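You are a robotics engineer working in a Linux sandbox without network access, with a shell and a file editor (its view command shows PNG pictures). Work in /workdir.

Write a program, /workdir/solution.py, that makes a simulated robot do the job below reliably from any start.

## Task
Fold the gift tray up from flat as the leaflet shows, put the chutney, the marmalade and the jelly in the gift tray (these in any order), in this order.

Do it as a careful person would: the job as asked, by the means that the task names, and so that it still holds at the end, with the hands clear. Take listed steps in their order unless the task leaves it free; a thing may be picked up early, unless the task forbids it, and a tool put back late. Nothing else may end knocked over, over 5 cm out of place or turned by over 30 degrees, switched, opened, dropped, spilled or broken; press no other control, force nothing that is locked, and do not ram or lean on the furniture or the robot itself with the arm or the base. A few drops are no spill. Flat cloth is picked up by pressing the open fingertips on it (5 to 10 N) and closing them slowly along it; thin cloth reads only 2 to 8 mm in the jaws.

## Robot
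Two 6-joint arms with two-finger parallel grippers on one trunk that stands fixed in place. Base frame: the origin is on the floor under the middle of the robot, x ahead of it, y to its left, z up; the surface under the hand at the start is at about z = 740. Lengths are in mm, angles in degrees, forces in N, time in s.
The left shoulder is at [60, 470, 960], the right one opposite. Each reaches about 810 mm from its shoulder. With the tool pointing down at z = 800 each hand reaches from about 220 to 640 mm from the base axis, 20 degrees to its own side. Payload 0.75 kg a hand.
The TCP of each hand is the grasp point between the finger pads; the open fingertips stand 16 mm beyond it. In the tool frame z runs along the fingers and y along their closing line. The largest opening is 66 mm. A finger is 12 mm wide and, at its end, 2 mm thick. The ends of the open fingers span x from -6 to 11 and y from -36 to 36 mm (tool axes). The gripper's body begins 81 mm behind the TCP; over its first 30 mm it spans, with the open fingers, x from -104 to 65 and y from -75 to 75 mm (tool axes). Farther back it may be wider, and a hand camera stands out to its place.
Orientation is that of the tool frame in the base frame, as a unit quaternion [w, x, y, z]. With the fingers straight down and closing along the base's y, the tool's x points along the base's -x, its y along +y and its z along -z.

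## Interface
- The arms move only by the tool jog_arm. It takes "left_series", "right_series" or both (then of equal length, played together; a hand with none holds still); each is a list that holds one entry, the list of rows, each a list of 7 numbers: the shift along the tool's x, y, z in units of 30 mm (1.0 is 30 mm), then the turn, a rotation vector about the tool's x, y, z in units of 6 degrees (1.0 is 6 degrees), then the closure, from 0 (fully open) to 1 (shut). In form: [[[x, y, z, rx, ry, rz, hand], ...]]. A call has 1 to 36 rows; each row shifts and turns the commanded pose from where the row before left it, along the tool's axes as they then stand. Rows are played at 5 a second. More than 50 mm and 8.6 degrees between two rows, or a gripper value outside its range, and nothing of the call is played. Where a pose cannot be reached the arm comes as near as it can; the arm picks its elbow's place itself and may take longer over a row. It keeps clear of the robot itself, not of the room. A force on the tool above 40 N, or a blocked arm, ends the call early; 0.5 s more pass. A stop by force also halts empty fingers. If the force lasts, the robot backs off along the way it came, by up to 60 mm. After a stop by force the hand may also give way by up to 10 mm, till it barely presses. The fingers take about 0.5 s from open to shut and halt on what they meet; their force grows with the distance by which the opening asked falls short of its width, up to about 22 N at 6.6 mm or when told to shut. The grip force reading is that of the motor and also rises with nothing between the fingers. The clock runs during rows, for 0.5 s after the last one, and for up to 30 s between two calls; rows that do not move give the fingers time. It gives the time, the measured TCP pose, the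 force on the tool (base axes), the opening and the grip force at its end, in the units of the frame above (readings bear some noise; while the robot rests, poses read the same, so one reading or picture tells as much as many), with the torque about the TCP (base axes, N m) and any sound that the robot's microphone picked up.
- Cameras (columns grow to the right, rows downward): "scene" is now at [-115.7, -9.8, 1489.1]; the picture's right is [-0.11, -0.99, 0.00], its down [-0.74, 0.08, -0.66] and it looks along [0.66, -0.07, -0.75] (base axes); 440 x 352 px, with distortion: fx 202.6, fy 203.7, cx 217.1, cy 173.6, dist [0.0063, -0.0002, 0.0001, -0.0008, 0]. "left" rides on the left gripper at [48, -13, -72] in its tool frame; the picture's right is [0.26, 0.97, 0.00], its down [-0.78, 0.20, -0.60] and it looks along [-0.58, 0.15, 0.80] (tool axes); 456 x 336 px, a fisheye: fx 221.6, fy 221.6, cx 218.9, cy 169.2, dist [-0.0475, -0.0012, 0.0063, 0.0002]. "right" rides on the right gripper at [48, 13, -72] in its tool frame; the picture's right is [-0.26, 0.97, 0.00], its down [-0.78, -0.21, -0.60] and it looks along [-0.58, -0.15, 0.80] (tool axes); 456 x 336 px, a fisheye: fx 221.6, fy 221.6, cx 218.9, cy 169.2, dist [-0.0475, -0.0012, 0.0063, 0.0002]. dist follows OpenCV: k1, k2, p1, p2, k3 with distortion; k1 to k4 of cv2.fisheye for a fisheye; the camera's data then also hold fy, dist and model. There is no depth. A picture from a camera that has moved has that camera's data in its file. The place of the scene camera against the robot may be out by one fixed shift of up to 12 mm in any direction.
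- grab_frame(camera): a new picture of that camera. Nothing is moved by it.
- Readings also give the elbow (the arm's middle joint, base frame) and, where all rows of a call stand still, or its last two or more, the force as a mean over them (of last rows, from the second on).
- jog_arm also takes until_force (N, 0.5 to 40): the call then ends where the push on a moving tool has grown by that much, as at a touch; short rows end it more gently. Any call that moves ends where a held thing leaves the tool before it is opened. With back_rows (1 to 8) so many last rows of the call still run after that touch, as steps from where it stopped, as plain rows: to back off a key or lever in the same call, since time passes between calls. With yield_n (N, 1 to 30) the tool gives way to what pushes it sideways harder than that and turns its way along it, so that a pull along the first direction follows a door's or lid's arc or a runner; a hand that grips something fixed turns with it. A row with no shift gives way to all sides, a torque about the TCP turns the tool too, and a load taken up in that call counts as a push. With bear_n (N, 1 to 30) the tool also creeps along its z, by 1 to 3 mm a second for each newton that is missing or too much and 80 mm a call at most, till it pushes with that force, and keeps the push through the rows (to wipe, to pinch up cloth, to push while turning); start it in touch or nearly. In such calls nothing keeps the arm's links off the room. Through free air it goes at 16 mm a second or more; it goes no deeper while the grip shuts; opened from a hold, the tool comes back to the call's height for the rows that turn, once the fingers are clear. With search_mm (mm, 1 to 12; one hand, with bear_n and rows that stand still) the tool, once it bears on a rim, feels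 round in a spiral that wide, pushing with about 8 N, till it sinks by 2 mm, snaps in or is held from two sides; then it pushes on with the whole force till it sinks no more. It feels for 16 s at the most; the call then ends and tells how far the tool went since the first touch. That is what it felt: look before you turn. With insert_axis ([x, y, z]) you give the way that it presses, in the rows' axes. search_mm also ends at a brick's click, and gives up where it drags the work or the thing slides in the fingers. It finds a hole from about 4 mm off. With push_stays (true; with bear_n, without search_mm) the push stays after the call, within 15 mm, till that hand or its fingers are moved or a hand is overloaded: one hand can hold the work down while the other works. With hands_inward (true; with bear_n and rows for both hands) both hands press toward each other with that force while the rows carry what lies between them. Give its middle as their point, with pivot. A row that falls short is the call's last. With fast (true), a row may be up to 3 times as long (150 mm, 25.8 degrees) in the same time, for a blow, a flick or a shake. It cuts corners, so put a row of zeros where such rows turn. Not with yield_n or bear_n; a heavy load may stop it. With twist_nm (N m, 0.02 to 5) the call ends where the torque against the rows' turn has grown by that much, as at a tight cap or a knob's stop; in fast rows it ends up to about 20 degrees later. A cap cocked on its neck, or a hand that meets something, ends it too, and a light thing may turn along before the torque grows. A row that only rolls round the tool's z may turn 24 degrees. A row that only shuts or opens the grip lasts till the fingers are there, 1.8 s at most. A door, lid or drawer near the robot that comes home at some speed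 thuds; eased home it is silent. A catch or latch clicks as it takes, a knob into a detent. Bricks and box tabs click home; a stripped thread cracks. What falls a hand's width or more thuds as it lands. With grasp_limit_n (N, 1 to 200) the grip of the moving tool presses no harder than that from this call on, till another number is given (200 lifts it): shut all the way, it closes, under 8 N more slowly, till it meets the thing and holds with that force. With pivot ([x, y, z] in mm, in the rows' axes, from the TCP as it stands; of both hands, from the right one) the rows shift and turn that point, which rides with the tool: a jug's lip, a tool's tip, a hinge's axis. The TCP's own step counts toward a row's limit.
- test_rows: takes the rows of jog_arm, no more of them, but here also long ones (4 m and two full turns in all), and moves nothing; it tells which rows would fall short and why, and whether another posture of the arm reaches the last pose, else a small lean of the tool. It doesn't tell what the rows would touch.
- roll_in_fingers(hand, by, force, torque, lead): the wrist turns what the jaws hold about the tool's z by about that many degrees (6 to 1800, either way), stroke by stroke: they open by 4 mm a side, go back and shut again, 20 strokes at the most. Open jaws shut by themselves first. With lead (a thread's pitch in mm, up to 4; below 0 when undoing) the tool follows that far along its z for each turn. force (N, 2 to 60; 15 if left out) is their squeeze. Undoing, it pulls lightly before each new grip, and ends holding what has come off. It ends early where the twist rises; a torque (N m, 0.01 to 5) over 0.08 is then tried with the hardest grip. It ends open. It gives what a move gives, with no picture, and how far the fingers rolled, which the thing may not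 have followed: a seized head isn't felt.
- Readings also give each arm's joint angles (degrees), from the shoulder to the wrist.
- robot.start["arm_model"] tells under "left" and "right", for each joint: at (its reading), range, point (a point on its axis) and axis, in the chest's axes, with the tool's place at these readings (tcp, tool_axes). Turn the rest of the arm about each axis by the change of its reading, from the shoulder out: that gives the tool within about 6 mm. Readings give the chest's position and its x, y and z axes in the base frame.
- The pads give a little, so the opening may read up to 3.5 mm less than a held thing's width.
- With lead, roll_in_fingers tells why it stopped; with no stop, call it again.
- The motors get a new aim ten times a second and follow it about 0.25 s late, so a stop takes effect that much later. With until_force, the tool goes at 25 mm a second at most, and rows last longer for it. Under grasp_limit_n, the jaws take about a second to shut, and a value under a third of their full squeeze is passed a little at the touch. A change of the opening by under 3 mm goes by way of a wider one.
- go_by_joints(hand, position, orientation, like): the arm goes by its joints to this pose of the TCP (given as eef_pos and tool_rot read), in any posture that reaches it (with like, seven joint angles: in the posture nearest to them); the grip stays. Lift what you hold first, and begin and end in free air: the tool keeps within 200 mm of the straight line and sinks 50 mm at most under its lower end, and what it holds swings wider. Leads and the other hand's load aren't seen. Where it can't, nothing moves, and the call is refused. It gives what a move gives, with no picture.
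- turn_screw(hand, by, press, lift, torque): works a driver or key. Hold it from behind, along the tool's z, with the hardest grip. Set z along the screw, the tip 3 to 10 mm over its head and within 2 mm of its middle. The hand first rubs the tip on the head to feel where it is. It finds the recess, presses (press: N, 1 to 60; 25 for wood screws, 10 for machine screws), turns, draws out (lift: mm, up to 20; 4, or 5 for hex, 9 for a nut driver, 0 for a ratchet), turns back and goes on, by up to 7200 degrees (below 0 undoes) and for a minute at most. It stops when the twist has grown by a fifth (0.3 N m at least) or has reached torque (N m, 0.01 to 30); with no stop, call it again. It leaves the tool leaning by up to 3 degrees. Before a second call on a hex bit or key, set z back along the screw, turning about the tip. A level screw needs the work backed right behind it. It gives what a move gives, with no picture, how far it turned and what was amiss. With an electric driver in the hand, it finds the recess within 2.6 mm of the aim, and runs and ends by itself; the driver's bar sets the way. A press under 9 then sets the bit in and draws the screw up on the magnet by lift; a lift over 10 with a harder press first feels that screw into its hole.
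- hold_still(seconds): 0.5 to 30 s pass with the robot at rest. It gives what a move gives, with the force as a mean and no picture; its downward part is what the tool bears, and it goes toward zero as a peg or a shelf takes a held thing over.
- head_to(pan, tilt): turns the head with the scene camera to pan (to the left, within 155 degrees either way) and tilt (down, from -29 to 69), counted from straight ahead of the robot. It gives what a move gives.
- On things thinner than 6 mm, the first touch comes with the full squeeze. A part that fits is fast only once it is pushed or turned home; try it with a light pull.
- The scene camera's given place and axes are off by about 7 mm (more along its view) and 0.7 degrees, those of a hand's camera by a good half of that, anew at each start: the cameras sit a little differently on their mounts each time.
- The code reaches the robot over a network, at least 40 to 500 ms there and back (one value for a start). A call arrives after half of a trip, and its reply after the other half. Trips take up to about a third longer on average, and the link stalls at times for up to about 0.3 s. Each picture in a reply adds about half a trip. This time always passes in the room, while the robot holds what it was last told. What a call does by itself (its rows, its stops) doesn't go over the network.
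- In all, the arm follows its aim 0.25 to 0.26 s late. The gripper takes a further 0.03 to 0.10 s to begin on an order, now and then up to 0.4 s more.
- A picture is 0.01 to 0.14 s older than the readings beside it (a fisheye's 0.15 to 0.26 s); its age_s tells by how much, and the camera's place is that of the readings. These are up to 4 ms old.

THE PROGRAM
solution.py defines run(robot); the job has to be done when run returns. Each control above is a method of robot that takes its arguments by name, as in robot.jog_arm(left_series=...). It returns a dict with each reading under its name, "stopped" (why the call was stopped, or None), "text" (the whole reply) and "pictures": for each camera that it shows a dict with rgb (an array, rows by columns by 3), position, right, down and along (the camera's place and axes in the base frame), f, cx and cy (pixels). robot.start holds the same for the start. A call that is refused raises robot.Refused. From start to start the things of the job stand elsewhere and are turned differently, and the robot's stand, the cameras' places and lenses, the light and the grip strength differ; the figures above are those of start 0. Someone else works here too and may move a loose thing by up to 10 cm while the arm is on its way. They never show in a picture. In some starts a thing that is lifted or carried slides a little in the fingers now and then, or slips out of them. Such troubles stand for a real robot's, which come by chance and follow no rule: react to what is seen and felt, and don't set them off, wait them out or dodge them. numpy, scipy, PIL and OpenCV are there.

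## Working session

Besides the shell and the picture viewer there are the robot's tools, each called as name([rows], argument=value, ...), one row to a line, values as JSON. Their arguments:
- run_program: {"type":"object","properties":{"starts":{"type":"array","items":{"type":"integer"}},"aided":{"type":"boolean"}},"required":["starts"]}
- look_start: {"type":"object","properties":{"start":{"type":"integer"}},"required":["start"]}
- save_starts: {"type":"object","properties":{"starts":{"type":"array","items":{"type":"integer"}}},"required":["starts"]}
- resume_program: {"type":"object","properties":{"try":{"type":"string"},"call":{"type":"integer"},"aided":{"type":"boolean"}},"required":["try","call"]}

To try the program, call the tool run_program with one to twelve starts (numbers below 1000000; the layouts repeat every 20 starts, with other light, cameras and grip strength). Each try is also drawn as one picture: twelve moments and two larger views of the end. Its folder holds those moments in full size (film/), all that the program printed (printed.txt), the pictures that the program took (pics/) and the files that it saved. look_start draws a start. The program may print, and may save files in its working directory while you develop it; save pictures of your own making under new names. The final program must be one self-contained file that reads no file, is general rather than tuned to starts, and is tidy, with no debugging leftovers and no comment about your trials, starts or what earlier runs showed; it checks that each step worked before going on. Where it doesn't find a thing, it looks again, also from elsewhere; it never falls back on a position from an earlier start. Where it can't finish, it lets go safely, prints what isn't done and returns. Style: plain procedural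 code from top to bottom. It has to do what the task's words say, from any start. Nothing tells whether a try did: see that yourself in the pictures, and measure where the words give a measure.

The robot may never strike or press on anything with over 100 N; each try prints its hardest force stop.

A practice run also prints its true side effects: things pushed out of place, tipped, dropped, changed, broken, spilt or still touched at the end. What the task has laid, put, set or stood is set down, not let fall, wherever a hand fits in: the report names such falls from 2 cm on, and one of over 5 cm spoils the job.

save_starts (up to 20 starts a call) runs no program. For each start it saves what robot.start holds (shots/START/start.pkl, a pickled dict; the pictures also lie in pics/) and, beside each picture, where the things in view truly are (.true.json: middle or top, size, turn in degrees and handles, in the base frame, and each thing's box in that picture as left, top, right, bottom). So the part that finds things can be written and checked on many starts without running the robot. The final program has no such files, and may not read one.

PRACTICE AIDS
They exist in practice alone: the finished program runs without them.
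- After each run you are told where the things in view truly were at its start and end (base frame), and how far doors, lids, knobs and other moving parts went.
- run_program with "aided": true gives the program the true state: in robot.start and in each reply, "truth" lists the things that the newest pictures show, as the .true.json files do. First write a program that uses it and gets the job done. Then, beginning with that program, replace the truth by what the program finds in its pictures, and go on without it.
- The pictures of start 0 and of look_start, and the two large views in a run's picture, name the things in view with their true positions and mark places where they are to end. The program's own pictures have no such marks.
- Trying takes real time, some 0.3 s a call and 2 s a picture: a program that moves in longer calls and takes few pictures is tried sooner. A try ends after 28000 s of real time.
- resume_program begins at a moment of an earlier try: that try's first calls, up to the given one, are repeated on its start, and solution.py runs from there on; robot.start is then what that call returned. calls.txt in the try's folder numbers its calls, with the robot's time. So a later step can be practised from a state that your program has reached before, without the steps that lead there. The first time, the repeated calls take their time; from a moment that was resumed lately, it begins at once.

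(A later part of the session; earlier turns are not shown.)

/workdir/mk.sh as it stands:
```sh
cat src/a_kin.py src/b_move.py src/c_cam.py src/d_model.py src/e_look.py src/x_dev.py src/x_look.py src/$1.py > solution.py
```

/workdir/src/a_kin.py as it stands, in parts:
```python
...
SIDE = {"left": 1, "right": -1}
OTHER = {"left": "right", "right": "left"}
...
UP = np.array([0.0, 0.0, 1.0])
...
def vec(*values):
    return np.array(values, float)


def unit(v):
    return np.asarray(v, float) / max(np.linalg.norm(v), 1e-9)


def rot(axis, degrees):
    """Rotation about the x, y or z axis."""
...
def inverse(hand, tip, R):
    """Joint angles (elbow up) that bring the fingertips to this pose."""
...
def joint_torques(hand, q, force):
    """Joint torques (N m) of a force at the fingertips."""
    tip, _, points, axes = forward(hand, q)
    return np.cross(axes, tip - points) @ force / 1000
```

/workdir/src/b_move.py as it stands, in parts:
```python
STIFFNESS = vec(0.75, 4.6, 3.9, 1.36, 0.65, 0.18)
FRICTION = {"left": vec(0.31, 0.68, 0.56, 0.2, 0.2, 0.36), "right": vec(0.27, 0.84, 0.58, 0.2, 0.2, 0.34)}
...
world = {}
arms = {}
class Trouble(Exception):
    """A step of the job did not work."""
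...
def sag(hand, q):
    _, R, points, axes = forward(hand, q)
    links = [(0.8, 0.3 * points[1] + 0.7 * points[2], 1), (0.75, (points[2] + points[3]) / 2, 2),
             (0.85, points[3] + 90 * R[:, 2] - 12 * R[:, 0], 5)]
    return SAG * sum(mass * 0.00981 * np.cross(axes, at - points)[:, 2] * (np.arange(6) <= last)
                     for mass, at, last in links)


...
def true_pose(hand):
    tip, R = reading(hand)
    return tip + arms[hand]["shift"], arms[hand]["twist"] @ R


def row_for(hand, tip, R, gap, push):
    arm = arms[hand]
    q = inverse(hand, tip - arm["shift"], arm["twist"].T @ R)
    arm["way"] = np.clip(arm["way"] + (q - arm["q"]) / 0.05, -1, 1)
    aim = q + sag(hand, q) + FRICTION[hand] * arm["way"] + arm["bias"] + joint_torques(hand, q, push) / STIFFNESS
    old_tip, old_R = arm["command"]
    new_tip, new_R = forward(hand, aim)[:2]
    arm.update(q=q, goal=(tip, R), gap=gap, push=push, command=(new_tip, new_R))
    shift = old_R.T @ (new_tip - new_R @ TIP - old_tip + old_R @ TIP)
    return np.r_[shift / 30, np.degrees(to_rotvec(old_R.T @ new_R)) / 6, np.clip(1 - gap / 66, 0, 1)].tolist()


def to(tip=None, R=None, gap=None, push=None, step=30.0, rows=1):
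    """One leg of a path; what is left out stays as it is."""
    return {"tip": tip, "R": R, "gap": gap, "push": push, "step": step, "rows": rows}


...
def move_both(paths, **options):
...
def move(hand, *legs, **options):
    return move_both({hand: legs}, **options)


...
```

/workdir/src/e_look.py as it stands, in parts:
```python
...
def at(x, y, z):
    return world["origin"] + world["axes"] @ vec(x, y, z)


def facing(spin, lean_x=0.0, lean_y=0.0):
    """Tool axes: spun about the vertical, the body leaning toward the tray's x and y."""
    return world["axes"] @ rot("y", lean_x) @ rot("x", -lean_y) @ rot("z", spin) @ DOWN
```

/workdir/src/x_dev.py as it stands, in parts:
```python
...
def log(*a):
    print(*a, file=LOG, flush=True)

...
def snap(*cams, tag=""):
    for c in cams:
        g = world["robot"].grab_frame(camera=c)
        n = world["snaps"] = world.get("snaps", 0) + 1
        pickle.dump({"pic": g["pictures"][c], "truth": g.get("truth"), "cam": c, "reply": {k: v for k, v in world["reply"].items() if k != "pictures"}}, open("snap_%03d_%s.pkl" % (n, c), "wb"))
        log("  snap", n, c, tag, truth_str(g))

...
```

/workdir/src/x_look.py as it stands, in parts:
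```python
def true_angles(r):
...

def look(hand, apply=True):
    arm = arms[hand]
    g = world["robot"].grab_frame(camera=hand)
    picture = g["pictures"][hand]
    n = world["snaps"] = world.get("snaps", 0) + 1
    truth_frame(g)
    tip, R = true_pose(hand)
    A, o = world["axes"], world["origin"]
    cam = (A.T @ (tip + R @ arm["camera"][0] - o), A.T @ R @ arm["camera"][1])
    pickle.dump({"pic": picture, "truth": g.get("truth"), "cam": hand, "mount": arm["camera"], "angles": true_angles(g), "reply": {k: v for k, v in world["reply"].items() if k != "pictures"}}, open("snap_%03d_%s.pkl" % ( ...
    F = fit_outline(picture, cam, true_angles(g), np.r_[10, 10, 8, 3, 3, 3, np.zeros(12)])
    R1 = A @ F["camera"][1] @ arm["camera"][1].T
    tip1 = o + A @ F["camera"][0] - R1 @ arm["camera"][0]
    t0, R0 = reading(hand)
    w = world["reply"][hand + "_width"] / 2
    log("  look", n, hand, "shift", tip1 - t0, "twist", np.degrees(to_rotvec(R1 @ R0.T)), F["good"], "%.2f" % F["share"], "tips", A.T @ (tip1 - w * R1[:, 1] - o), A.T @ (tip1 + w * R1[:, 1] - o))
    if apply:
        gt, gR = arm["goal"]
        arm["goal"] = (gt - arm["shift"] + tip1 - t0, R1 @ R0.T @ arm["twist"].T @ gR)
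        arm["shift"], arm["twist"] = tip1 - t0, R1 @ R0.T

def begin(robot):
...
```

```bash
cd /workdir && for d in $(ls -d runs/* | tail -2); do echo $d; sed 's/shift.*tips//' $d/log.txt | grep -v snap | cut -c1-200; done
```

```text
runs/013_start27
  look 1 right  [39.2  8.8 22.3] [39.2  8.8 22.3]
#6 hold 5.4 [36.2 13.8  8.2] f[ 0 -1 21] h[ 4 -6 -1] | [372 -81 741] y3 | 
== lean 8 F 5
  look 2 left  [-43.8  46.5  23.3] [-108.4   46.6   10.1]
#9 down 0.5 [-107.8   47.3   -1.5] f[ 2 -5 -1] h[ 0 -1 21] | [372 -81 741] y3 | 
  look 3 left  [-43.3  47.1  11.5] [-107.9   47.2   -1.6]
#10 push [-104.    46.5   -1.1] f[-12   8  10] h[ 0 -1 20] | [372 -81 741] y3 | 
#11 ease 3 [-104.    46.4   -1.2] f[-12   7   6] h[ 0 -1 21] | [372 -81 741] y3 | 
#12 ease 1 [-103.8   46.3   -1.2] f[-9  2  4] h[ 0  0 20] | [372 -81 741] y3 | 
  look 4 left  [-39.4  46.7  11. ] [-104.3   46.4   -1.3]
#13 rise 3 [-103.8   46.2   -1. ] f[-7 -2 -5] h[ 1  0 22] | [372 -81 741] y4 | 
#14 rise 6 [-103.7   46.2   -0.7] f[-8 -3 -5] h[ 1 -1 20] | [373 -81 741] y4 | 
#15 rise 10 [-103.4   46.5    0.6] f[-7 -2 -6] h[ 1  1 21] | [373 -81 741] y3 | N=2.3
#16 rise 15 [-103.1   46.6    3.2] f[-7 -4 -8] h[ 1  0 21] | [373 -81 742] y3 | N=5.0
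#17 rise 22 [-102.4   47.2    7.2] f[-8 -1 -9] h[ 1  0 22] | [373 -81 743] y3 | N=6.4 F=1.3
#18 rise 35 [-101.3   47.8   14.7] f[-10  -2  -8] h[-1 -1 22] | [374 -81 745] y3 | N=7.8 F=3.6
#19 off [-119.5   46.8   35. ] f[  5 -13  -3] h[ 0  0 20] | [374 -81 741] y3 | F=1.1
== lean 8 F 7
  look 5 left  [-47.5  46.7  21.8] [-112.9   46.5   12.6]
#22 down -2.0 [-107.9   43.9   -2.3] f[  3 -10  -1] h[ 0  0 20] | [374 -81 741] y3 | F=1.0
  look 6 left  [-42.3  41.    8.1] [-107.6   40.9   -0.5]
#23 push [-103.8   46.1   -2.3] f[-17  13  10] h[ 0  0 20] | [374 -81 741] y3 | F=1.0
#24 ease 3 [-103.7   46.    -2.3] f[-12   2   6] h[ 0  1 19] | [374 -82 741] y3 | F=1.0
#25 ease 1 [-103.3   45.6   -1.9] f[-12   0   6] h[ 1  1 20] | [374 -82 741] y3 | F=1.0
  look 7 left  [-38.6  43.6   6.7] [-104.1   43.1   -0.9]
#26 rise 3 [-102.9   46.4   -1.9] f[-10   0  -1] h[ 2  0 20] | [375 -82 741] y3 | F=1.0
#27 rise 6 [-102.3   46.4   -1.3] f[ -6 -10  -7] h[ 1  1 19] | [376 -82 741] y3 | F=1.0
#28 rise 10 [-102.    46.2   -0. ] f[-9 -7 -7] h[ 3  0 19] | [376 -82 742] y3 | N=2.5 F=1.0
#29 rise 15 [-101.    46.6    3. ] f[-10  -5  -7] h[ 3  1 20] | [377 -82 742] y3 | N=4.7 F=1.0
#30 rise 22 [-99.8  47.4   7.5] f[-11  -1  -8] h[ 3  1 19] | [377 -82 743] y2 | N=6.3 F=1.7
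#31 rise 35 [-98.7  47.9  14.3] f[-12   1  -7] h[ 3  1 20] | [378 -82 745] y2 | N=7.8 F=3.7
#32 off [-120.2   45.9   37.8] f[  4 -11  -3] h[ 3  0 18] | [378 -82 741] y2 | 
== lean 8 F 9
  look 8 left  [-50.3  46.4  23.3] [-115.6   45.7   14. ]
#35 down -3.6 [-107.9   46.3   -3.5] f[ 0 -5 -1] h[ 3  1 20] | [378 -82 741] y2 | 
  look 9 left  [-41.9  42.1   7.7] [-107.3   41.6   -0.7]
#36 push [-104.    46.8   -3.3] f[-20  10   9] h[ 3  1 16] | [378 -82 741] y2 | 
#37 ease 3 [-103.1   46.6   -3.4] f[-17   5   8] h[ 4  1 19] | [379 -83 741] y2 | 
#38 ease 1 [-102.    46.2   -3.1] f[-19  12   6] h[ 4  1 18] | [380 -83 741] y2 | 
  look 10 left  [-38.4  45.1   6.6] [-104.1   43.4   -0.5]
#39 rise 3 [-90.9  51.3  -3. ] f[-15   9   2] h[ 6  0 16] | [391 -85 741] y-1 | 
#40 rise 6 [-90.5  51.1  -1. ] f[-10  -3  -3] h[ 6  1 17] | [391 -85 741] y-1 | N=2.8
#41 rise 10 [-90.1  50.7  -0.9] f[-11  -3  -5] h[ 7  1 16] | [391 -85 741] y-1 | N=3.0
#42 rise 15 [-90.2  50.7   0. ] f[-10  -3  -7] h[ 7  1 17] | [392 -85 742] y-1 | N=3.9
#43 rise 22 [-89.5  51.    4.2] f[-11  -2  -8] h[ 6  1 17] | [392 -85 742] y-1 | N=6.9
#44 off [-121.5   45.6   38.6] f[  5 -12  -4] h[ 6  1 17] | [392 -85 741] y-1 | 
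runs/013_start7
  look 1 right  [37.3 13.9 24.1] [37.3 13.9 24.1]
#6 hold 5.8 [36.9 14.7  8.9] f[-3  0 19] h[-1  0  2] | [371 -82 741] y4 | 
== lean 4 F 4
  look 2 left  [-41.   46.   21.4] [-106.3   46.2   12.3]
#9 down -0.4 [-105.7   42.7   -2.7] f[  2 -10   0] h[-2  0 20] | [371 -82 741] y4 | 
  look 3 left  [-40.6  43.5   5.8] [-105.8   43.5   -3.4]
#10 push [-104.8   43.7   -2.7] f[-10   7   5] h[-1  0 18] | [371 -82 741] y4 | 
#11 ease 3 [-104.7   43.6   -2.6] f[-11   9   4] h[-2  0 20] | [371 -82 741] y4 | 
#12 ease 1 [-104.6   43.5   -2.7] f[-7  1  3] h[-2  0 19] | [371 -82 741] y4 | 
  look 4 left  [-39.2  44.2   5.4] [-104.8   43.9   -2.5]
#13 rise 3 [-104.5   43.3   -2.5] f[ -4 -11  -6] h[ 0  0 19] | [372 -82 741] y4 | 
#14 rise 6 [-104.3   43.2   -1.5] f[ -4 -10  -7] h[ 1  1 19] | [372 -82 741] y4 | N=1.1
#15 rise 10 [-104.3   43.2    0.5] f[ -3 -13  -8] h[ 1  0 20] | [372 -82 742] y4 | N=3.3
#16 rise 15 [-104.1   43.2    4.1] f[ -4 -10  -8] h[ 1  0 21] | [372 -83 742] y4 | N=5.0
#17 rise 22 [-103.5   43.4    8.4] f[-7 -2 -8] h[ 2  1 20] | [372 -82 744] y4 | N=5.5 F=2.3
#18 rise 35 [-102.4   43.9   16.4] f[-9 -2 -8] h[-1 -1 22] | [373 -82 746] y3 | N=7.1 F=4.7
#19 off [-119.3   44.6   36.3] f[  4 -11  -4] h[ 2  0 19] | [372 -83 741] y3 | 
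== lean 4 F 6
  look 5 left  [-46.2  49.7  16.3] [-112.1   49.6   11.9]
#22 down -3.2 [-107.2   44.4   -3.5] f[ 2 -5 -1] h[ 1  0 18] | [372 -83 741] y3 | 
  look 6 left  [-42.9  44.2  -3. ] [-108.8   45.2   -6.2]
#23 push [-104.4   44.5   -3.9] f[-8 -7  9] h[ 2  1 19] | [373 -83 741] y3 | 
#24 ease 3 [-104.3   44.6   -3.7] f[-16  11   4] h[ 1  2 19] | [373 -83 741] y3 | 
#25 ease 1 [-103.4   44.1   -3.9] f[-10   0   5] h[ 2  2 18] | [374 -83 741] y3 | 
  look 7 left  [-40.8  43.8  -2.7] [-106.7   44.6   -6. ]
#26 rise 3 [-105.2   44.3   -3.5] f[-10  -5  -2] h[ 1  2 19] | [374 -83 741] y3 | 
#27 rise 6 [-104.2   44.3   -2.4] f[-7 -7 -6] h[ 2  1 19] | [375 -83 742] y3 | N=1.5
#28 rise 10 [-103.7   45.    -0.5] f[-7 -9 -7] h[ 2  1 19] | [375 -83 742] y3 | N=3.2
#29 rise 15 [-102.6   45.7    2.2] f[-9 -1 -7] h[ 2  1 19] | [376 -83 742] y3 | N=4.2 F=1.0
#30 rise 22 [-101.8   46.5    6.7] f[-10  -1  -8] h[ 2  1 18] | [376 -83 744] y2 | N=5.5 F=2.2
#31 rise 35 [-100.7   46.8   14. ] f[-13   1  -7] h[ 2  0 19] | [377 -83 746] y2 | N=7.2 F=4.3
#32 off [-118.6   47.3   36.5] f[  5 -13  -4] h[ 2  1 18] | [376 -84 741] y2 | 
== lean 4 F 8
  look 8 left  [-46.1  46.8  16.9] [-111.9   45.7   12.7]
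#35 down -3.5 [-106.1   42.5   -3.6] f[ 2 -5 -2] h[ 1  0 19] | [376 -84 741] y2 | 
  look 9 left  [-41.   41.4  -1.7] [-106.9   41.4   -4.9]
#36 push [-104.6   43.3   -3.2] f[-18   7  11] h[ 3  2 17] | [377 -84 741] y2 | 
#37 ease 3 [-103.6   42.8   -3. ] f[-14  -1   6] h[ 3  2 18] | [378 -84 741] y2 | 
#38 ease 1 [-98.9  42.2  -3.4] f[-14   5   3] h[ 4  1 17] | [382 -86 741] y2 | 
  look 10 left  [-40.2  43.2  -1.1] [-106.1   42.1   -4.4]
   !! 39 ['stopped in row 2 (right hand): the force on the tool passed its limit at 40 N (the readings are from after the']
#39 rise 3 [-92.7  48.   -3.8] f[ 8 -9  0] h[-1 -1  0] | [394 -84 741] y-1 | 
#40 rise 6 [-58.   54.   15.3] f[  7 -10  -4] h[0 0 0] | [394 -85 741] y-1 | 
#41 off [-128.7   36.9   52.2] f[  5 -12  -3] h[ 0 -1  1] | [394 -85 741] y-1 | 
```

```bash
cd /workdir && cat >> src/x_look.py <<'E'

def pad(hand, sgn=None):
    p, R = true_pose(hand)
    return world["axes"].T @ (p + (world.get("sgn", 1) if sgn is None else sgn) * world["reply"][hand + "_width"] / 2 * R[:, 1] - world["origin"])

def b2(tag, hand):
    r = world["reply"]
    T = {t["name"]: t for t in r["truth"]}
    g = T.get("gift tray", {})
    log("#%d %s %s f%s h%s | %s y%.0f |" % (world["calls"], tag, pad(hand), (world["axes"].T @ np.array(r[hand + "_force"])).round().astype(int), (world["axes"].T @ np.array(r[OTHER[hand] + "_force"])).round().astype(int), np.array(g.get("centre", [0]), int), g.get("yaw", 0) % 180 - 90),
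        " ".join("%s=%.0f" % (n, a) for n, a in zip("N F nr nl fr fl Ro Rr Ri Lo Lr Li".split(), true_angles(r)) if abs(a) > 1.4))

def touch(hand, where, force):
    move(hand, to(where(4), step=4), to(where(-6), step=2), to(rows=2))
    z = true_pose(hand)[0][2] - where(0)[2]
    move(hand, to(where(z), push=-force * UP, rows=2))
    return z
E
python3 - <<'E'
s=open('/workdir/src/x_look.py').read()
s=s.replace("def look(hand, apply=True):","def look(hand, apply=True, turn=3):").replace("np.r_[10, 10, 8, 3, 3, 3, np.zeros(12)]","np.r_[10, 10, 8, turn, turn, turn, np.zeros(12)]")
open('/workdir/src/x_look.py','w').write(s)
E
cat > src/e6.py <<'E'

def slide(hand, goal, yaw):
    R = facing(-90 * SIDE[hand])
    move(hand, to(at(0, 0, 110), R, 66), to(rows=2)); look(hand)
    z = touch(hand, lambda z: at(0, 0, 3 + z), 8); b2("touch", hand)
    way = unit(vec(*goal, 740) - world["origin"])
    R1 = rot("z", yaw) @ world["axes"].T @ R
    move(hand, to(push=-8 * UP + 3.5 * way, rows=3), to(vec(*goal, 743 + z), R1, step=8), to(push=0 * UP, rows=3)); b2("slid", hand)
    move(hand, to(vec(*goal, 850), step=10), to(rows=2)); look(hand)

def hold(hand, x, y, force=14):
    R = facing(0, 0, 30 * SIDE[hand])
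    move(hand, to(at(x, y, 70), R, 66), to(rows=2)); look(hand)
    move(hand, to(at(x, y, 15), R, 0, step=12))
    z = touch(hand, lambda z: at(x, y, 3 + z), force); b2("hold %.1f" % z, hand)

def wall(hand, sx, top):
    s = SIDE[hand]; other = OTHER[hand]
    world["sgn"] = sgn = -sx * s
    move(hand, to(at(sx * 40, 110 * s, 120), facing(90 * s), 66), to(rows=2))
    hold(other, -3 * sx, -20 * s)
    def P(out, z, R, gap=66): return at(sx * (59 + out), 50 * s, z) - sgn * gap / 2 * R[:, 1]
    inward = -sx * world["axes"][:, 0]
    R = facing(90 * s, 7 * sx)
    move(hand, to(P(45, 70, R), R), to(rows=2)); look(hand)
    move(hand, to(P(51, 15, R), R, step=12), to(rows=2)); look(hand, turn=0.5)
    z0 = touch(hand, lambda z: P(49, z, R), 5); b2("down %.1f" % z0, hand)
    F = 6
    move_both({hand: [to(P(45, z0, R), push=-5 * UP + F * inward, rows=4), to(push=-1 * UP + F * inward, rows=6)], other: [to(push=-14 * UP - 3 * inward, rows=6)]}); b2("ease", hand)
    for a in (10, 20, 30, 40):
        c, n = np.cos(np.radians(a)), np.sin(np.radians(a))
        move(hand, to(P(45 * c, z0 + 45 * n, R), push=F * inward + (3 - a / 20) * UP, rows=3)); b2("rise %d" % a, hand)
    move_both({hand: [to(push=0 * UP, rows=2), to(P(55, 25, R), rows=4), to(P(52, z0 + 2, R), rows=4)], other: [to(push=-14 * UP, rows=2)]}); b2("off", hand)
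    look(hand, turn=0.5)
    a0 = true_angles(world["reply"])[(sx + 1) // 2]
    if a0 < 6: raise Trouble("no lift")
    def leg(a):
        c, n = np.cos(np.radians(a)), np.sin(np.radians(a))
        R = facing(90 * s, 7 * sx, s * np.clip(a - 30, 0, 45) / 3)
        out, z = (45 * c + 1.5 * n, max(45 * n - 9, 2)) if a < 83 else (36 * c + 1.5 * n, 1.5 + 36 * n - 1.5 * c)
        return to(P(out, z0 + z, R), R, push=4 * (inward if a < 83 else n * inward + c * UP), rows=1)
    move(hand, leg(a0) | {"rows": 3})
    for a1 in (45, 75, 100, 125, 145, top):
        move_both({hand: [leg(a) for a in np.linspace(a0, a1, 6)[1:]], other: [to(push=-14 * UP - 3 * np.sin(np.radians(a1)) * inward, rows=5)]}); b2("sweep %d %s" % (a1, world["axes"].T @ (true_pose(hand)[0] - arms[hand]["goal"][0])), hand)
        a0 = a1
    move(hand, *[leg(a) | {"push": 0 * UP} for a in np.linspace(top, 90, 6)], to(P(15, 40, R)), to(P(20, 100, R))); b2("free", hand)
    snap("scene", hand)
    move_both({hand: [to(at(0, 150 * s, 130))], other: [to(push=0 * UP, rows=2), to(at(0, -30 * s, 80), step=15), to(at(0, -150 * s, 130), facing(0))]})

def run(robot):
    begin(robot)
    move("left", to(vec(330, 260, 940)))
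    slide("right", (345, 0), 0)
    move("right", to(at(0, -150, 130), facing(0)))
    wall("left", 1, 160)
    wall("right", -1, 165)
    snap("left", "right", "scene")
E
sh mk.sh e6
```

```text
(no output)
```

run_program(starts=[7], aided=true)

```text
start 7: the program crashed; ended at 58 s after 30 calls; force stops 0; side effects: gift tray is still touched; picture: runs/014_start7/film.png
truly, at the start (base frame, mm): gift tray middle [373.0, -82.0, 741.0], turned -87.0 degrees; chutney middle [445.0, 258.0, 771.0], turned -23.0 degrees; gift tray inside top [377.0, -82.0, 743.0], turned -87.0 degrees; marmalade middle [546.0, -201.0, 771.0], turned 76.0 degrees; jelly middle [421.0, -435.0, 771.0], turned 110.0 degrees; gift tray right inner wall middle [384.0, -276.0, 741.0], turned to -0.0 degrees (shut 90.0, open 0.0); gift tray right wall top middle [383.0, -251.0, 741.0], turned to -0.0 degrees (shut 90.0, open 0.0); gift tray right back ear middle [461.0, -220.0, 741.0], turned to -0.0 degrees (shut 90.0, open 0.0); gift tray right outer wall middle [381.0, -225.0, 741.0], turned to 0.0 degrees (shut 90.0, open 0.0); gift tray left wall top middle [362.0, 87.0, 741.0], turned to -0.0 degrees (shut 90.0, open 0.0); gift tray left inner wall middle [361.0, 113.0, 741.0], turned to -0.0 degrees (shut 90.0, open 0.0); gift tray left outer wall middle [364.0, 61.0, 741.0], turned to 0.0 degrees (shut 90.0, open 0.0); gift tray left front ear middle [284.0, 56.0, 741.0], turned to -0.0 degrees (shut 90.0, open 0.0); gift tray right front ear middle [301.0, -229.0, 741.0], turned to 0.0 degrees (shut 90.0, open 0.0); gift tray left back ear middle [444.0, 66.0, 741.0], turned to 0.0 degrees (shut 90.0, open 0.0); gift tray front wall middle [291.0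, -87.0, 741.0], turned to -0.0 degrees (shut 90.0, open 0.0)
truly, at the end (base frame, mm): gift tray middle [342.0, -19.0, 741.0], turned -82.0 degrees; chutney middle [445.0, 258.0, 771.0], turned -23.0 degrees; gift tray inside top [346.0, -18.0, 743.0], turned -82.0 degrees; marmalade middle [546.0, -201.0, 771.0], turned 76.0 degrees; jelly middle [421.0, -435.0, 771.0], turned 110.0 degrees; gift tray back wall middle [423.0, -8.0, 742.0], turned to 1.2 degrees (shut 90.0, open 0.0); gift tray front wall middle [261.0, -30.0, 742.0], turned to 0.1 degrees (shut 90.0, open 0.0); gift tray left back ear middle [402.0, 134.0, 742.0], turned to 0.1 degrees (shut 90.0, open 0.0); gift tray right outer wall middle [361.0, -161.0, 742.0], turned to 0.8 degrees (shut 90.0, open 0.0); gift tray left outer wall middle [322.0, 123.0, 742.0], turned to 0.0 degrees (shut 90.0, open 0.0); gift tray right back ear middle [441.0, -150.0, 742.0], turned to 0.0 degrees (shut 90.0, open 0.0); gift tray right wall top middle [365.0, -187.0, 742.0], turned to -0.0 degrees (shut 90.0, open 0.0); gift tray right front ear middle [282.0, -171.0, 742.0], turned to 0.3 degrees (shut 90.0, open 0.0); gift tray left wall top middle [319.0, 149.0, 742.0], turned to -0.0 degrees (shut 90.0, open 0.0); gift tray right inner wall middle [368.0, -212.0, 743.0], turned to -0.0 degrees (shut 90.0, open 0.0); gift tray left inner wall middle [316.0, 174.0, 742.0], turned to -0.0 degrees (shut 90.0, open 0.0)
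truly, parts that move: gift tray right inner wall turns from 90 (shut) to 0 (open) degrees: -0 at the start, -0 to -0 on the way, -0 at the end; gift tray right wall top turns from 90 (shut) to 0 (open) degrees: -0 at the start, -0 to -0 on the way, -0 at the end; gift tray right back ear turns from 90 (shut) to 0 (open) degrees: -0 at the start, -0 to -0 on the way, 0 at the end; gift tray right outer wall turns from 90 (shut) to 0 (open) degrees: 0 at the start, 0 to 0.9 on the way, 0.8 at the end; gift tray left wall top turns from 90 (shut) to 0 (open) degrees: -0 at the start, -0 to -0 on the way, -0 at the end; gift tray left inner wall turns from 90 (shut) to 0 (open) degrees: -0 at the start, -0 to -0 on the way, -0 at the end; gift tray left outer wall turns from 90 (shut) to 0 (open) degrees: 0 at the start, 0 to 0 on the way, 0 at the end; gift tray left front ear turns from 90 (shut) to 0 (open) degrees: -0 at the start, -0 to -0 on the way, 0 at the end
Traceback (most recent call last):
  File "solution.py", line 582, in run
    wall("left", 1, 160)
    ~~~~^^^^^^^^^^^^^^^^
  File "solution.py", line 563, in wall
    if a0 < 6: raise Trouble("no lift")
               ^^^^^^^^^^^^^^^^^^^^^^^^
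<run_path>.Trouble: no lift
```

```bash
cd /workdir && for d in $(ls -d runs/* | tail -1); do echo $d; sed 's/tips.*//' $d/log.txt | grep -v snap | cut -c1-200; done
```

```text
runs/014_start7
  look 1 right shift [ 0.1 -4.4  2.6] twist [ 1.8  1.2 -0.2] 139 0.95 
#6 touch [-31.7   1.9   5.4] f[7 8 0] h[ 2 -3  0] | [373 -82 741] y3 | 
#7 slid [-60.5  87.2   4.7] f[-6 -8  1] h[ 3 -3 -1] | [350 -12 741] y5 | 
  look 2 right shift [ 0.4 -6.   2.9] twist [1.8 1.7 0.6] 138 0.95 
  look 3 right shift [ 3.2 -4.3  4.5] twist [ 1.4  0.6 -0.4] 107 0.89 
#14 hold 1.9 [ -2.3 -22.3   5.3] f[5 5 5] h[-3  5  0] | [350 -14 741] y5 | 
  look 4 left shift [ 3.4  1.9 -4.1] twist [ 2.3 -0.6  1.1] 105 0.85 
  look 5 left shift [ 1.3  3.8 -4.2] twist [ 2.3 -0.5  1. ] 103 0.94 
#18 down -2.5 [108.9  49.5  -2.3] f[ 2 -3 -2] h[4 5 6] | [349 -15 741] y5 | 
#19 ease [97.3 51.3 -2.1] f[11 -3 -2] h[-3  1  8] | [344 -17 741] y7 | 
#20 rise 10 [92.1 50.5  2.1] f[ 7 -6 -4] h[-2  2  9] | [341 -18 741] y8 | 
#21 rise 20 [61.2 31.   9.9] f[  8 -11  -4] h[-2  3  8] | [342 -18 741] y8 | 
#22 rise 30 [60.1 32.8 17.1] f[  8 -12  -4] h[-3  2  7] | [342 -18 741] y8 | 
#23 rise 40 [55.4 35.4 22.3] f[ 3 -5 -3] h[-2  3  7] | [342 -18 741] y8 | 
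#24 off [111.2  49.3   0.6] f[ 2 -1  2] h[-3 -2  8] | [342 -19 741] y8 | 
  look 6 left shift [ 1.   4.6 -3.9] twist [ 2.3 -0.5  1. ] 75 0.93 
```

```bash
cd /workdir && python3 - <<'E'
s=open('src/b_move.py').read()
s=s.replace('''    arm["way"] = np.clip(arm["way"] + (q - arm["q"]) / 0.05, -1, 1)
    aim = q + sag(hand, q) + FRICTION[hand] * arm["way"] + arm["bias"] + joint_torques(hand, q, push) / STIFFNESS
''','''    flex = 0.3 * joint_torques(hand, q, push - arm["push"]) / STIFFNESS
    arm["way"] = np.clip(arm["way"] + (q - arm["q"] + flex) / 0.05, -1, 1)
    aim = q + sag(hand, q) + FRICTION[hand] * arm["way"] + arm["bias"] + joint_torques(hand, q, push) / STIFFNESS
''')
s+='''

def rest_at(hand, tip):
    """Take the place where a contact has halted the fingertips as their goal."""
    arm = arms[hand]
    arm["goal"] = (tip, arm["goal"][1])
    arm["q"] = inverse(hand, tip - arm["shift"], arm["twist"].T @ arm["goal"][1])
'''
open('src/b_move.py','w').write(s)
s=open('src/x_look.py').read()
s=s.replace("    move(hand, to(where(z), push=-force * UP, rows=2))\n    return z","    rest_at(hand, where(z))\n    move(hand, to(push=-force * UP, rows=2))\n    return z")
open('src/x_look.py','w').write(s)
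s=open('src/e6.py').read()
s=s.replace("push=-1 * UP + F","push=-2.5 * UP + F")
open('src/e6.py','w').write(s)
E
sh mk.sh e6
```

```text
(no output)
```

run_program(starts=[7], aided=true)

```text
start 7: the program crashed; ended at 58 s after 30 calls; force stops 0; side effects: gift tray is still touched; picture: runs/015_start7/film.png
truly, at the start (base frame, mm): gift tray middle [373.0, -82.0, 741.0], turned -87.0 degrees; chutney middle [445.0, 258.0, 771.0], turned -23.0 degrees; gift tray inside top [377.0, -82.0, 743.0], turned -87.0 degrees; marmalade middle [546.0, -201.0, 771.0], turned 76.0 degrees; jelly middle [421.0, -435.0, 771.0], turned 110.0 degrees; gift tray right inner wall middle [384.0, -276.0, 741.0], turned to -0.0 degrees (shut 90.0, open 0.0); gift tray right wall top middle [383.0, -251.0, 741.0], turned to -0.0 degrees (shut 90.0, open 0.0); gift tray right back ear middle [461.0, -220.0, 741.0], turned to -0.0 degrees (shut 90.0, open 0.0); gift tray right outer wall middle [381.0, -225.0, 741.0], turned to 0.0 degrees (shut 90.0, open 0.0); gift tray left wall top middle [362.0, 87.0, 741.0], turned to -0.0 degrees (shut 90.0, open 0.0); gift tray left inner wall middle [361.0, 113.0, 741.0], turned to -0.0 degrees (shut 90.0, open 0.0); gift tray left outer wall middle [364.0, 61.0, 741.0], turned to 0.0 degrees (shut 90.0, open 0.0); gift tray left front ear middle [284.0, 56.0, 741.0], turned to -0.0 degrees (shut 90.0, open 0.0); gift tray right front ear middle [301.0, -229.0, 741.0], turned to 0.0 degrees (shut 90.0, open 0.0); gift tray left back ear middle [444.0, 66.0, 741.0], turned to 0.0 degrees (shut 90.0, open 0.0); gift tray front wall middle [291.0, -87.0, 741.0], turned to -0.0 degrees (shut 90.0, open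 0.0)
truly, at the end (base frame, mm): gift tray middle [340.0, -9.0, 741.0], turned -83.0 degrees; chutney middle [445.0, 258.0, 771.0], turned -23.0 degrees; gift tray inside top [344.0, -8.0, 743.0], turned -83.0 degrees; marmalade middle [546.0, -201.0, 771.0], turned 76.0 degrees; jelly middle [421.0, -435.0, 771.0], turned 110.0 degrees; gift tray back wall middle [421.0, 1.0, 742.0], turned to 0.3 degrees (shut 90.0, open 0.0); gift tray front wall middle [259.0, -19.0, 742.0], turned to 0.4 degrees (shut 90.0, open 0.0); gift tray left back ear middle [403.0, 143.0, 742.0], turned to 0.1 degrees (shut 90.0, open 0.0); gift tray right outer wall middle [357.0, -151.0, 742.0], turned to 0.8 degrees (shut 90.0, open 0.0); gift tray left outer wall middle [323.0, 134.0, 742.0], turned to 0.0 degrees (shut 90.0, open 0.0); gift tray right back ear middle [437.0, -141.0, 742.0], turned to 0.0 degrees (shut 90.0, open 0.0); gift tray right wall top middle [360.0, -177.0, 742.0], turned to -0.0 degrees (shut 90.0, open 0.0); gift tray right front ear middle [277.0, -160.0, 742.0], turned to 0.0 degrees (shut 90.0, open 0.0); gift tray left wall top middle [320.0, 159.0, 742.0], turned to -0.0 degrees (shut 90.0, open 0.0); gift tray left inner wall middle [317.0, 185.0, 742.0], turned to -0.0 degrees (shut 90.0, open 0.0); gift tray right inner wall middle [363.0, -202.0, 742.0], turned to -0.0 degrees (shut 90.0, open 0.0)
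truly, parts that move: gift tray right inner wall turns from 90 (shut) to 0 (open) degrees: -0 at the start, -0 to -0 on the way, -0 at the end; gift tray right wall top turns from 90 (shut) to 0 (open) degrees: -0 at the start, -0 to -0 on the way, -0 at the end; gift tray right back ear turns from 90 (shut) to 0 (open) degrees: -0 at the start, -0 to -0 on the way, 0 at the end; gift tray right outer wall turns from 90 (shut) to 0 (open) degrees: 0 at the start, 0 to 1.1 on the way, 0.8 at the end; gift tray left wall top turns from 90 (shut) to 0 (open) degrees: -0 at the start, -0 to -0 on the way, -0 at the end; gift tray left inner wall turns from 90 (shut) to 0 (open) degrees: -0 at the start, -0 to -0 on the way, -0 at the end; gift tray left outer wall turns from 90 (shut) to 0 (open) degrees: 0 at the start, 0 to 0.1 on the way, 0 at the end; gift tray left front ear turns from 90 (shut) to 0 (open) degrees: -0 at the start, -0 to 0.2 on the way, 0.2 at the end
Traceback (most recent call last):
  File "solution.py", line 591, in run
    wall("left", 1, 160)
    ~~~~^^^^^^^^^^^^^^^^
  File "solution.py", line 572, in wall
    if a0 < 6: raise Trouble("no lift")
               ^^^^^^^^^^^^^^^^^^^^^^^^
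<run_path>.Trouble: no lift
```

```bash
cd /workdir && for d in $(ls -d runs/* | tail -1); do echo $d; grep -v "snap\|look" $d/log.txt | cut -c1-200; done
```

```text
runs/015_start7
#6 touch [-30.3   4.2   5. ] f[7 7 9] h[ 3 -3  0] | [374 -79 741] y4 | 
#7 slid [-55.1  86.4   8.7] f[ 3  5 -4] h[ 3 -2 -1] | [342  -7 741] y5 | 
#14 hold 1.9 [ -1.1 -19.2   5.1] f[ 8  8 12] h[-2  5  0] | [343  -7 741] y5 | 
#18 down -2.6 [110.3  47.9  -2.5] f[-1  3  6] h[ 5  7 14] | [343  -7 741] y5 | 
#19 ease [100.2  51.2  -1.8] f[ 5  8 -2] h[-7 -1 14] | [340  -8 741] y6 | 
#20 rise 10 [98.5 52.1  1.9] f[14 -6 -7] h[-7 -1 13] | [339  -9 741] y7 | F=5
#21 rise 20 [59.4 30.7 10.3] f[  7 -10  -4] h[-4  1 13] | [340  -9 741] y7 | 
#22 rise 30 [58.3 32.2 18. ] f[  7 -11  -4] h[-4  2 14] | [340  -9 741] y7 | 
#23 rise 40 [56.9 34.3 23. ] f[  8 -11  -3] h[-4  1 13] | [340  -9 741] y7 | 
#24 off [111.1  49.3   1. ] f[ 1 -2  3] h[ 1  0 17] | [340  -9 741] y7 | 
```

```bash
cd /workdir && python3 - <<'E'
s=open('src/e6.py').read()
head=s[:s.index("def hold(")]
open('src/e7.py','w').write(head+'''
def hold(hand, x, y, force, R):
    move(hand, to(at(x, y, 70), R, 66), to(rows=2)); look(hand)
    move(hand, to(at(x, y, 15), R, 0, step=12))
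    z = touch(hand, lambda z: at(x, y, 3 + z), force); b2("hold %.1f" % z, hand)

def unhold(hand):
    move(hand, to(push=0 * UP, rows=3), to(arms[hand]["goal"][0] + 70 * UP, step=12), to(at(0, 150 * SIDE[hand], 130), facing(0)))

def lift(hand, sx, y, r, F, H, up, angles):
    s = SIDE[hand]; other = OTHER[hand]
    world["sgn"] = sgn = -sx * s
    def P(out, z, R, gap=66): return at(sx * (104 - r + out), y, z) - sgn * gap / 2 * R[:, 1]
    inward = -sx * world["axes"][:, 0]
    R = facing(90 * s, 7 * sx)
    move(hand, to(P(r, 70, R), R), to(rows=2)); look(hand)
    move(hand, to(P(r + 6, 15, R), R, step=12), to(rows=2)); look(hand, turn=0.5)
    z0 = touch(hand, lambda z: P(r + 4, z, R), 5); b2("down %.1f" % z0, hand)
    move_both({hand: [to(P(r, z0, R), push=-5 * UP + 5 * inward, rows=4), to(push=-2.5 * UP + 6 * inward, rows=6), to(push=-2.5 * UP + F * inward, rows=3)], other: [to(push=-H * UP - 3 * inward, rows=10), to(push=-H * UP - (F - 3) * inward, rows=3)]}); b2("ease", hand)
    for a in angles:
        c, n = np.cos(np.radians(a)), np.sin(np.radians(a))
        u = up * min(1, a / 13)
        move(hand, to(P(r * c, z0 + r * n, R), push=F * (c * inward - n * UP) + u * (n * inward + c * UP), rows=3, step=5)); b2("rise %d %s" % (a, world["axes"].T @ (true_pose(hand)[0] - arms[hand]["goal"][0])), hand)
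    a = np.radians(angles[-1]) * np.linspace(1, 0.3, 5)
    move(hand, *[to(P(r * np.cos(b), z0 + r * np.sin(b), R), push=3 * inward, step=6) for b in a])
    move_both({hand: [to(push=0 * UP, rows=2), to(P(r + 10, 25, R), rows=4)], other: [to(push=-H * UP, rows=2)]}); b2("off", hand)
    move(hand, to(P(r + 10, 90, R)), to(at(sx * 40, 130 * s, 120)))

def sweep(hand, sx, top):
    s = SIDE[hand]; other = OTHER[hand]
    world["sgn"] = sgn = -sx * s
    move(hand, to(at(sx * 40, 130 * s, 120), facing(90 * s), 66), to(rows=2))
    hold(other, -3 * sx, -20 * s, 18, facing(0, 0, -30 * s))
    def P(out, z, R, gap=66): return at(sx * (59 + out), 55 * s, z) - sgn * gap / 2 * R[:, 1]
    inward = -sx * world["axes"][:, 0]
    R = facing(90 * s, 18 * sx, 15 * s)
    move(hand, to(P(45, 70, R), R), to(rows=2)); look(hand)
    move(hand, to(P(53, 15, R), R, step=12), to(rows=2)); look(hand, turn=0.5)
    z0 = touch(hand, lambda z: P(51, z, R), 2); b2("down %.1f" % z0, hand)
    a0 = true_angles(world["reply"])[(sx + 1) // 2]
    if a0 < 4: raise Trouble("no lift")
    def leg(a):
        c, n = np.cos(np.radians(a)), np.sin(np.radians(a))
        d = min(9, 45 * np.sin(np.radians(first)) - 1)
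        out, z = (45 * c + 1.5 * n - d / 3, 45 * n - d) if a < 72 else (37 * c + 1.5 * n, 1.5 + 37 * n - 1.5 * c)
        return to(P(out, z0 + z, R), R, push=5 * (n * inward + c * UP) + 4 * max(0, 1 - a / 70) * inward, rows=1)
    first = a0
    move(hand, leg(a0) | {"rows": 5, "push": 4 * inward})
    for a1 in (30, 50, 75, 100, 125, 145, top):
        move_both({hand: [leg(a) for a in np.linspace(a0, a1, 6)[1:]], other: [to(push=-18 * UP - 4 * np.sin(np.radians(max(a1, 90))) * inward, rows=5)]}); b2("sweep %d %s" % (a1, world["axes"].T @ (true_pose(hand)[0] - arms[hand]["goal"][0])), hand)
        a0 = a1
    move(hand, *[leg(a) | {"push": 0 * UP} for a in np.linspace(top, 90, 6)], to(P(15, 40, R)), to(P(20, 100, R))); b2("free", hand)
    snap("scene", hand)
    move(hand, to(at(0, 150 * s, 130))); unhold(other)

def run(robot):
    import os; n = int(os.getcwd().split("start")[-1]) // 20
    begin(robot)
    move("left", to(vec(330, 260, 940)))
    slide("right", (345, 0), 0)
    move("right", to(at(0, -150, 130), facing(0)))
    if n == 0:
        hold("right", 69, -30, 20, facing(0, 12, -30))
        lift("left", -1, 0, 163, 6, 20, 2, (6, 13, 20, 28, 36))
        unhold("right"); b2("let go", "right")
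    else:
        hold("right", 25, -20, 18, facing(0, 0, -30))
        lift("left", 1, 50, 45, 11, 18, 5, (5, 10, 15, 20, 28, 36))
        unhold("right"); b2("let go", "right")
    sweep("left", 1, 160)
''')
E
sh mk.sh e7
```

```text
(no output)
```

run_program(starts=[7,27], aided=true)

```text
start 7: the program ran to its end; ended at 106 s after 57 calls; force stops 0; side effects: none; picture: runs/016_start7/film.png
truly, at the start (base frame, mm): gift tray middle [373.0, -82.0, 741.0], turned -87.0 degrees; chutney middle [445.0, 258.0, 771.0], turned -23.0 degrees; gift tray inside top [377.0, -82.0, 743.0], turned -87.0 degrees; marmalade middle [546.0, -201.0, 771.0], turned 76.0 degrees; jelly middle [421.0, -435.0, 771.0], turned 110.0 degrees; gift tray right inner wall middle [384.0, -276.0, 741.0], turned to -0.0 degrees (shut 90.0, open 0.0); gift tray right wall top middle [383.0, -251.0, 741.0], turned to -0.0 degrees (shut 90.0, open 0.0); gift tray right back ear middle [461.0, -220.0, 741.0], turned to -0.0 degrees (shut 90.0, open 0.0); gift tray right outer wall middle [381.0, -225.0, 741.0], turned to 0.0 degrees (shut 90.0, open 0.0); gift tray left wall top middle [362.0, 87.0, 741.0], turned to -0.0 degrees (shut 90.0, open 0.0); gift tray left inner wall middle [361.0, 113.0, 741.0], turned to -0.0 degrees (shut 90.0, open 0.0); gift tray left outer wall middle [364.0, 61.0, 741.0], turned to 0.0 degrees (shut 90.0, open 0.0); gift tray left front ear middle [284.0, 56.0, 741.0], turned to -0.0 degrees (shut 90.0, open 0.0); gift tray right front ear middle [301.0, -229.0, 741.0], turned to 0.0 degrees (shut 90.0, open 0.0); gift tray left back ear middle [444.0, 66.0, 741.0], turned to 0.0 degrees (shut 90.0, open 0.0); gift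 tray front wall middle [291.0, -87.0, 741.0], turned to -0.0 degrees (shut 90.0, open 0.0)
truly, at the end (base frame, mm): gift tray middle [339.0, -7.0, 741.0], turned -84.0 degrees; chutney middle [445.0, 258.0, 771.0], turned -23.0 degrees; gift tray inside top [343.0, -6.0, 743.0], turned -84.0 degrees; jelly middle [421.0, -435.0, 771.0], turned 110.0 degrees; gift tray left back ear middle [389.0, 143.0, 762.0], turned to -6.8 degrees (shut 90.0, open 0.0); gift tray left wall top middle [320.0, 162.0, 742.0], turned to 0.0 degrees (shut 90.0, open 0.0); gift tray left outer wall middle [323.0, 136.0, 742.0], turned to 0.1 degrees (shut 90.0, open 0.0); gift tray left inner wall middle [317.0, 187.0, 742.0], turned to 0.0 degrees (shut 90.0, open 0.0); gift tray right back ear middle [421.0, -141.0, 762.0], turned to -6.8 degrees (shut 90.0, open 0.0); gift tray right outer wall middle [355.0, -149.0, 742.0], turned to 0.2 degrees (shut 90.0, open 0.0); gift tray right wall top middle [358.0, -175.0, 742.0], turned to 0.0 degrees (shut 90.0, open 0.0); gift tray right inner wall middle [360.0, -200.0, 742.0], turned to 0.0 degrees (shut 90.0, open 0.0); gift tray right front ear middle [275.0, -158.0, 742.0], turned to 0.0 degrees (shut 90.0, open 0.0); gift tray left front ear middle [243.0, 127.0, 742.0], turned to 0.0 degrees (shut 90.0, open 0.0); gift tray back wall middle [402.0, 0.0, 764.0], turned to 77.9 degrees (shut 90.0, open 0.0); gift tray front wall middle [258.0, -16.0, 742.0], turned to 0.8 degrees (shut 90.0, open 0.0)
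truly, parts that move: gift tray right inner wall turns from 90 (shut) to 0 (open) degrees: -0 at the start, -0 to -0 on the way, 0 at the end; gift tray right wall top turns from 90 (shut) to 0 (open) degrees: -0 at the start, -0 to -0 on the way, 0 at the end; gift tray right back ear turns from 90 (shut) to 0 (open) degrees: -0 at the start, -20.6 to 0.2 on the way, -6.8 at the end; gift tray right outer wall turns from 90 (shut) to 0 (open) degrees: 0 at the start, 0 to 2.5 on the way, 0.2 at the end; gift tray left wall top turns from 90 (shut) to 0 (open) degrees: -0 at the start, -0 to -0 on the way, 0 at the end; gift tray left inner wall turns from 90 (shut) to 0 (open) degrees: -0 at the start, -0 to -0 on the way, 0 at the end; gift tray left outer wall turns from 90 (shut) to 0 (open) degrees: 0 at the start, 0 to 2 on the way, 0.1 at the end; gift tray left front ear turns from 90 (shut) to 0 (open) degrees: -0 at the start, -0 to -0 on the way, 0 at the end

start 27: the program crashed; ended at 59 s after 30 calls; force stops 0; side effects: gift tray back is still touched; picture: runs/016_start27/film.png
truly, at the start (base frame, mm): gift tray middle [373.0, -82.0, 741.0], turned -87.0 degrees; chutney middle [445.0, 258.0, 771.0], turned -23.0 degrees; gift tray inside top [377.0, -82.0, 743.0], turned -87.0 degrees; marmalade middle [546.0, -201.0, 771.0], turned 76.0 degrees; jelly middle [421.0, -435.0, 771.0], turned 110.0 degrees; gift tray left outer wall middle [364.0, 61.0, 741.0], turned to 0.0 degrees (shut 90.0, open 0.0); gift tray left wall top middle [362.0, 87.0, 741.0], turned to -0.0 degrees (shut 90.0, open 0.0); gift tray left inner wall middle [361.0, 113.0, 741.0], turned to -0.0 degrees (shut 90.0, open 0.0); gift tray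 left front ear middle [284.0, 56.0, 741.0], turned to -0.0 degrees (shut 90.0, open 0.0); gift tray left back ear middle [444.0, 66.0, 741.0], turned to 0.0 degrees (shut 90.0, open 0.0); gift tray front wall middle [291.0, -87.0, 741.0], turned to -0.0 degrees (shut 90.0, open 0.0); gift tray back wall middle [454.0, -77.0, 741.0], turned to -0.0 degrees (shut 90.0, open 0.0); gift tray right inner wall middle [384.0, -276.0, 741.0], turned to -0.0 degrees (shut 90.0, open 0.0); gift tray right wall top middle [383.0, -251.0, 741.0], turned to -0.0 degrees (shut 90.0, open 0.0); gift tray right outer wall middle [381.0, -225.0, 741.0], turned to 0.0 degrees (shut 90.0, open 0.0); gift tray right back ear middle [461.0, -220.0, 741.0], turned to -0.0 degrees (shut 90.0, open 0.0)
truly, at the end (base frame, mm): gift tray middle [325.0, -55.0, 742.0], turned -62.0 degrees; chutney middle [445.0, 258.0, 771.0], turned -23.0 degrees; gift tray inside top [328.0, -53.0, 743.0], turned -62.0 degrees; jelly middle [421.0, -435.0, 771.0], turned 110.0 degrees; gift tray back wall middle [397.0, -17.0, 741.0], turned to 0.0 degrees (shut 90.0, open 0.0); gift tray left back ear middle [329.0, 109.0, 742.0], turned to 0.6 degrees (shut 90.0, open 0.0); gift tray left outer wall middle [258.0, 72.0, 742.0], turned to 0.1 degrees (shut 90.0, open 0.0); gift tray left wall top middle [246.0, 95.0, 742.0], turned to -0.0 degrees (shut 90.0, open 0.0); gift tray right outer wall middle [392.0, -182.0, 742.0], turned to 0.3 degrees (shut 90.0, open 0.0); gift tray left inner wall middle [234.0, 117.0, 742.0], turned to -0.0 degrees (shut 90.0, open 0.0); gift tray front wall middle [252.0, -93.0, 742.0], turned to 0.2 degrees (shut 90.0, open 0.0); gift tray left front ear middle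 [187.0, 34.0, 742.0], turned to 0.3 degrees (shut 90.0, open 0.0); gift tray right wall top middle [404.0, -205.0, 742.0], turned to -0.0 degrees (shut 90.0, open 0.0); gift tray right inner wall middle [416.0, -227.0, 742.0], turned to -0.0 degrees (shut 90.0, open 0.0); gift tray right front ear middle [320.0, -219.0, 742.0], turned to 0.1 degrees (shut 90.0, open 0.0); leaflet middle [753.0, -91.0, 873.0], turned -106.0 degrees
truly, parts that move: gift tray left outer wall turns from 90 (shut) to 0 (open) degrees: 0 at the start, 0 to 0.4 on the way, 0.1 at the end; gift tray left wall top turns from 90 (shut) to 0 (open) degrees: -0 at the start, -0 to -0 on the way, -0 at the end; gift tray left inner wall turns from 90 (shut) to 0 (open) degrees: -0 at the start, -0 to -0 on the way, -0 at the end; gift tray left front ear turns from 90 (shut) to 0 (open) degrees: -0 at the start, -0 to 0.3 on the way, 0.3 at the end; gift tray left back ear turns from 90 (shut) to 0 (open) degrees: 0 at the start, 0 to 0.6 on the way, 0.6 at the end; gift tray front wall turns from 90 (shut) to 0 (open) degrees: -0 at the start, -0 to 0.2 on the way, 0.2 at the end; gift tray back wall turns from 90 (shut) to 0 (open) degrees: -0 at the start, -0 to 1 on the way, 0 at the end; gift tray right inner wall turns from 90 (shut) to 0 (open) degrees: -0 at the start, -0 to -0 on the way, -0 at the end
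Traceback (most recent call last):
  File "solution.py", line 614, in run
    lift("left", 1, 50, 45, 11, 18, 5, (5, 10, 15, 20, 28, 36))
    ~~~~^^^^^^^^^^^^^^^^^^^^^^^^^^^^^^^^^^^^^^^^^^^^^^^^^^^^^^^
  File "solution.py", line 571, in lift
    move(hand, *[to(P(r * np.cos(b), z0 + r * np.sin(b), R), push=3 * inward, step=6) for b in a])
    ~~~~^^^^^^^^^^^^^^^^^^^^^^^^^^^^^^^^^^^^^^^^^^^^^^^^^^^^^^^^^^^^^^^^^^^^^^^^^^^^^^^^^^^^^^^^^^
  File "solution.py", line 179, in move
    return move_both({hand: legs}, **options)
  File "solution.py", line 170, in move_both
    reply = note(world["robot"].jog_arm(**series, **options))
                 ~~~~~~~~~~~~~~~~~~~~~~^^^^^^^^^^^^^^^^^^^^^
Refused: row 1 steps farther than a row can; nothing moved
```

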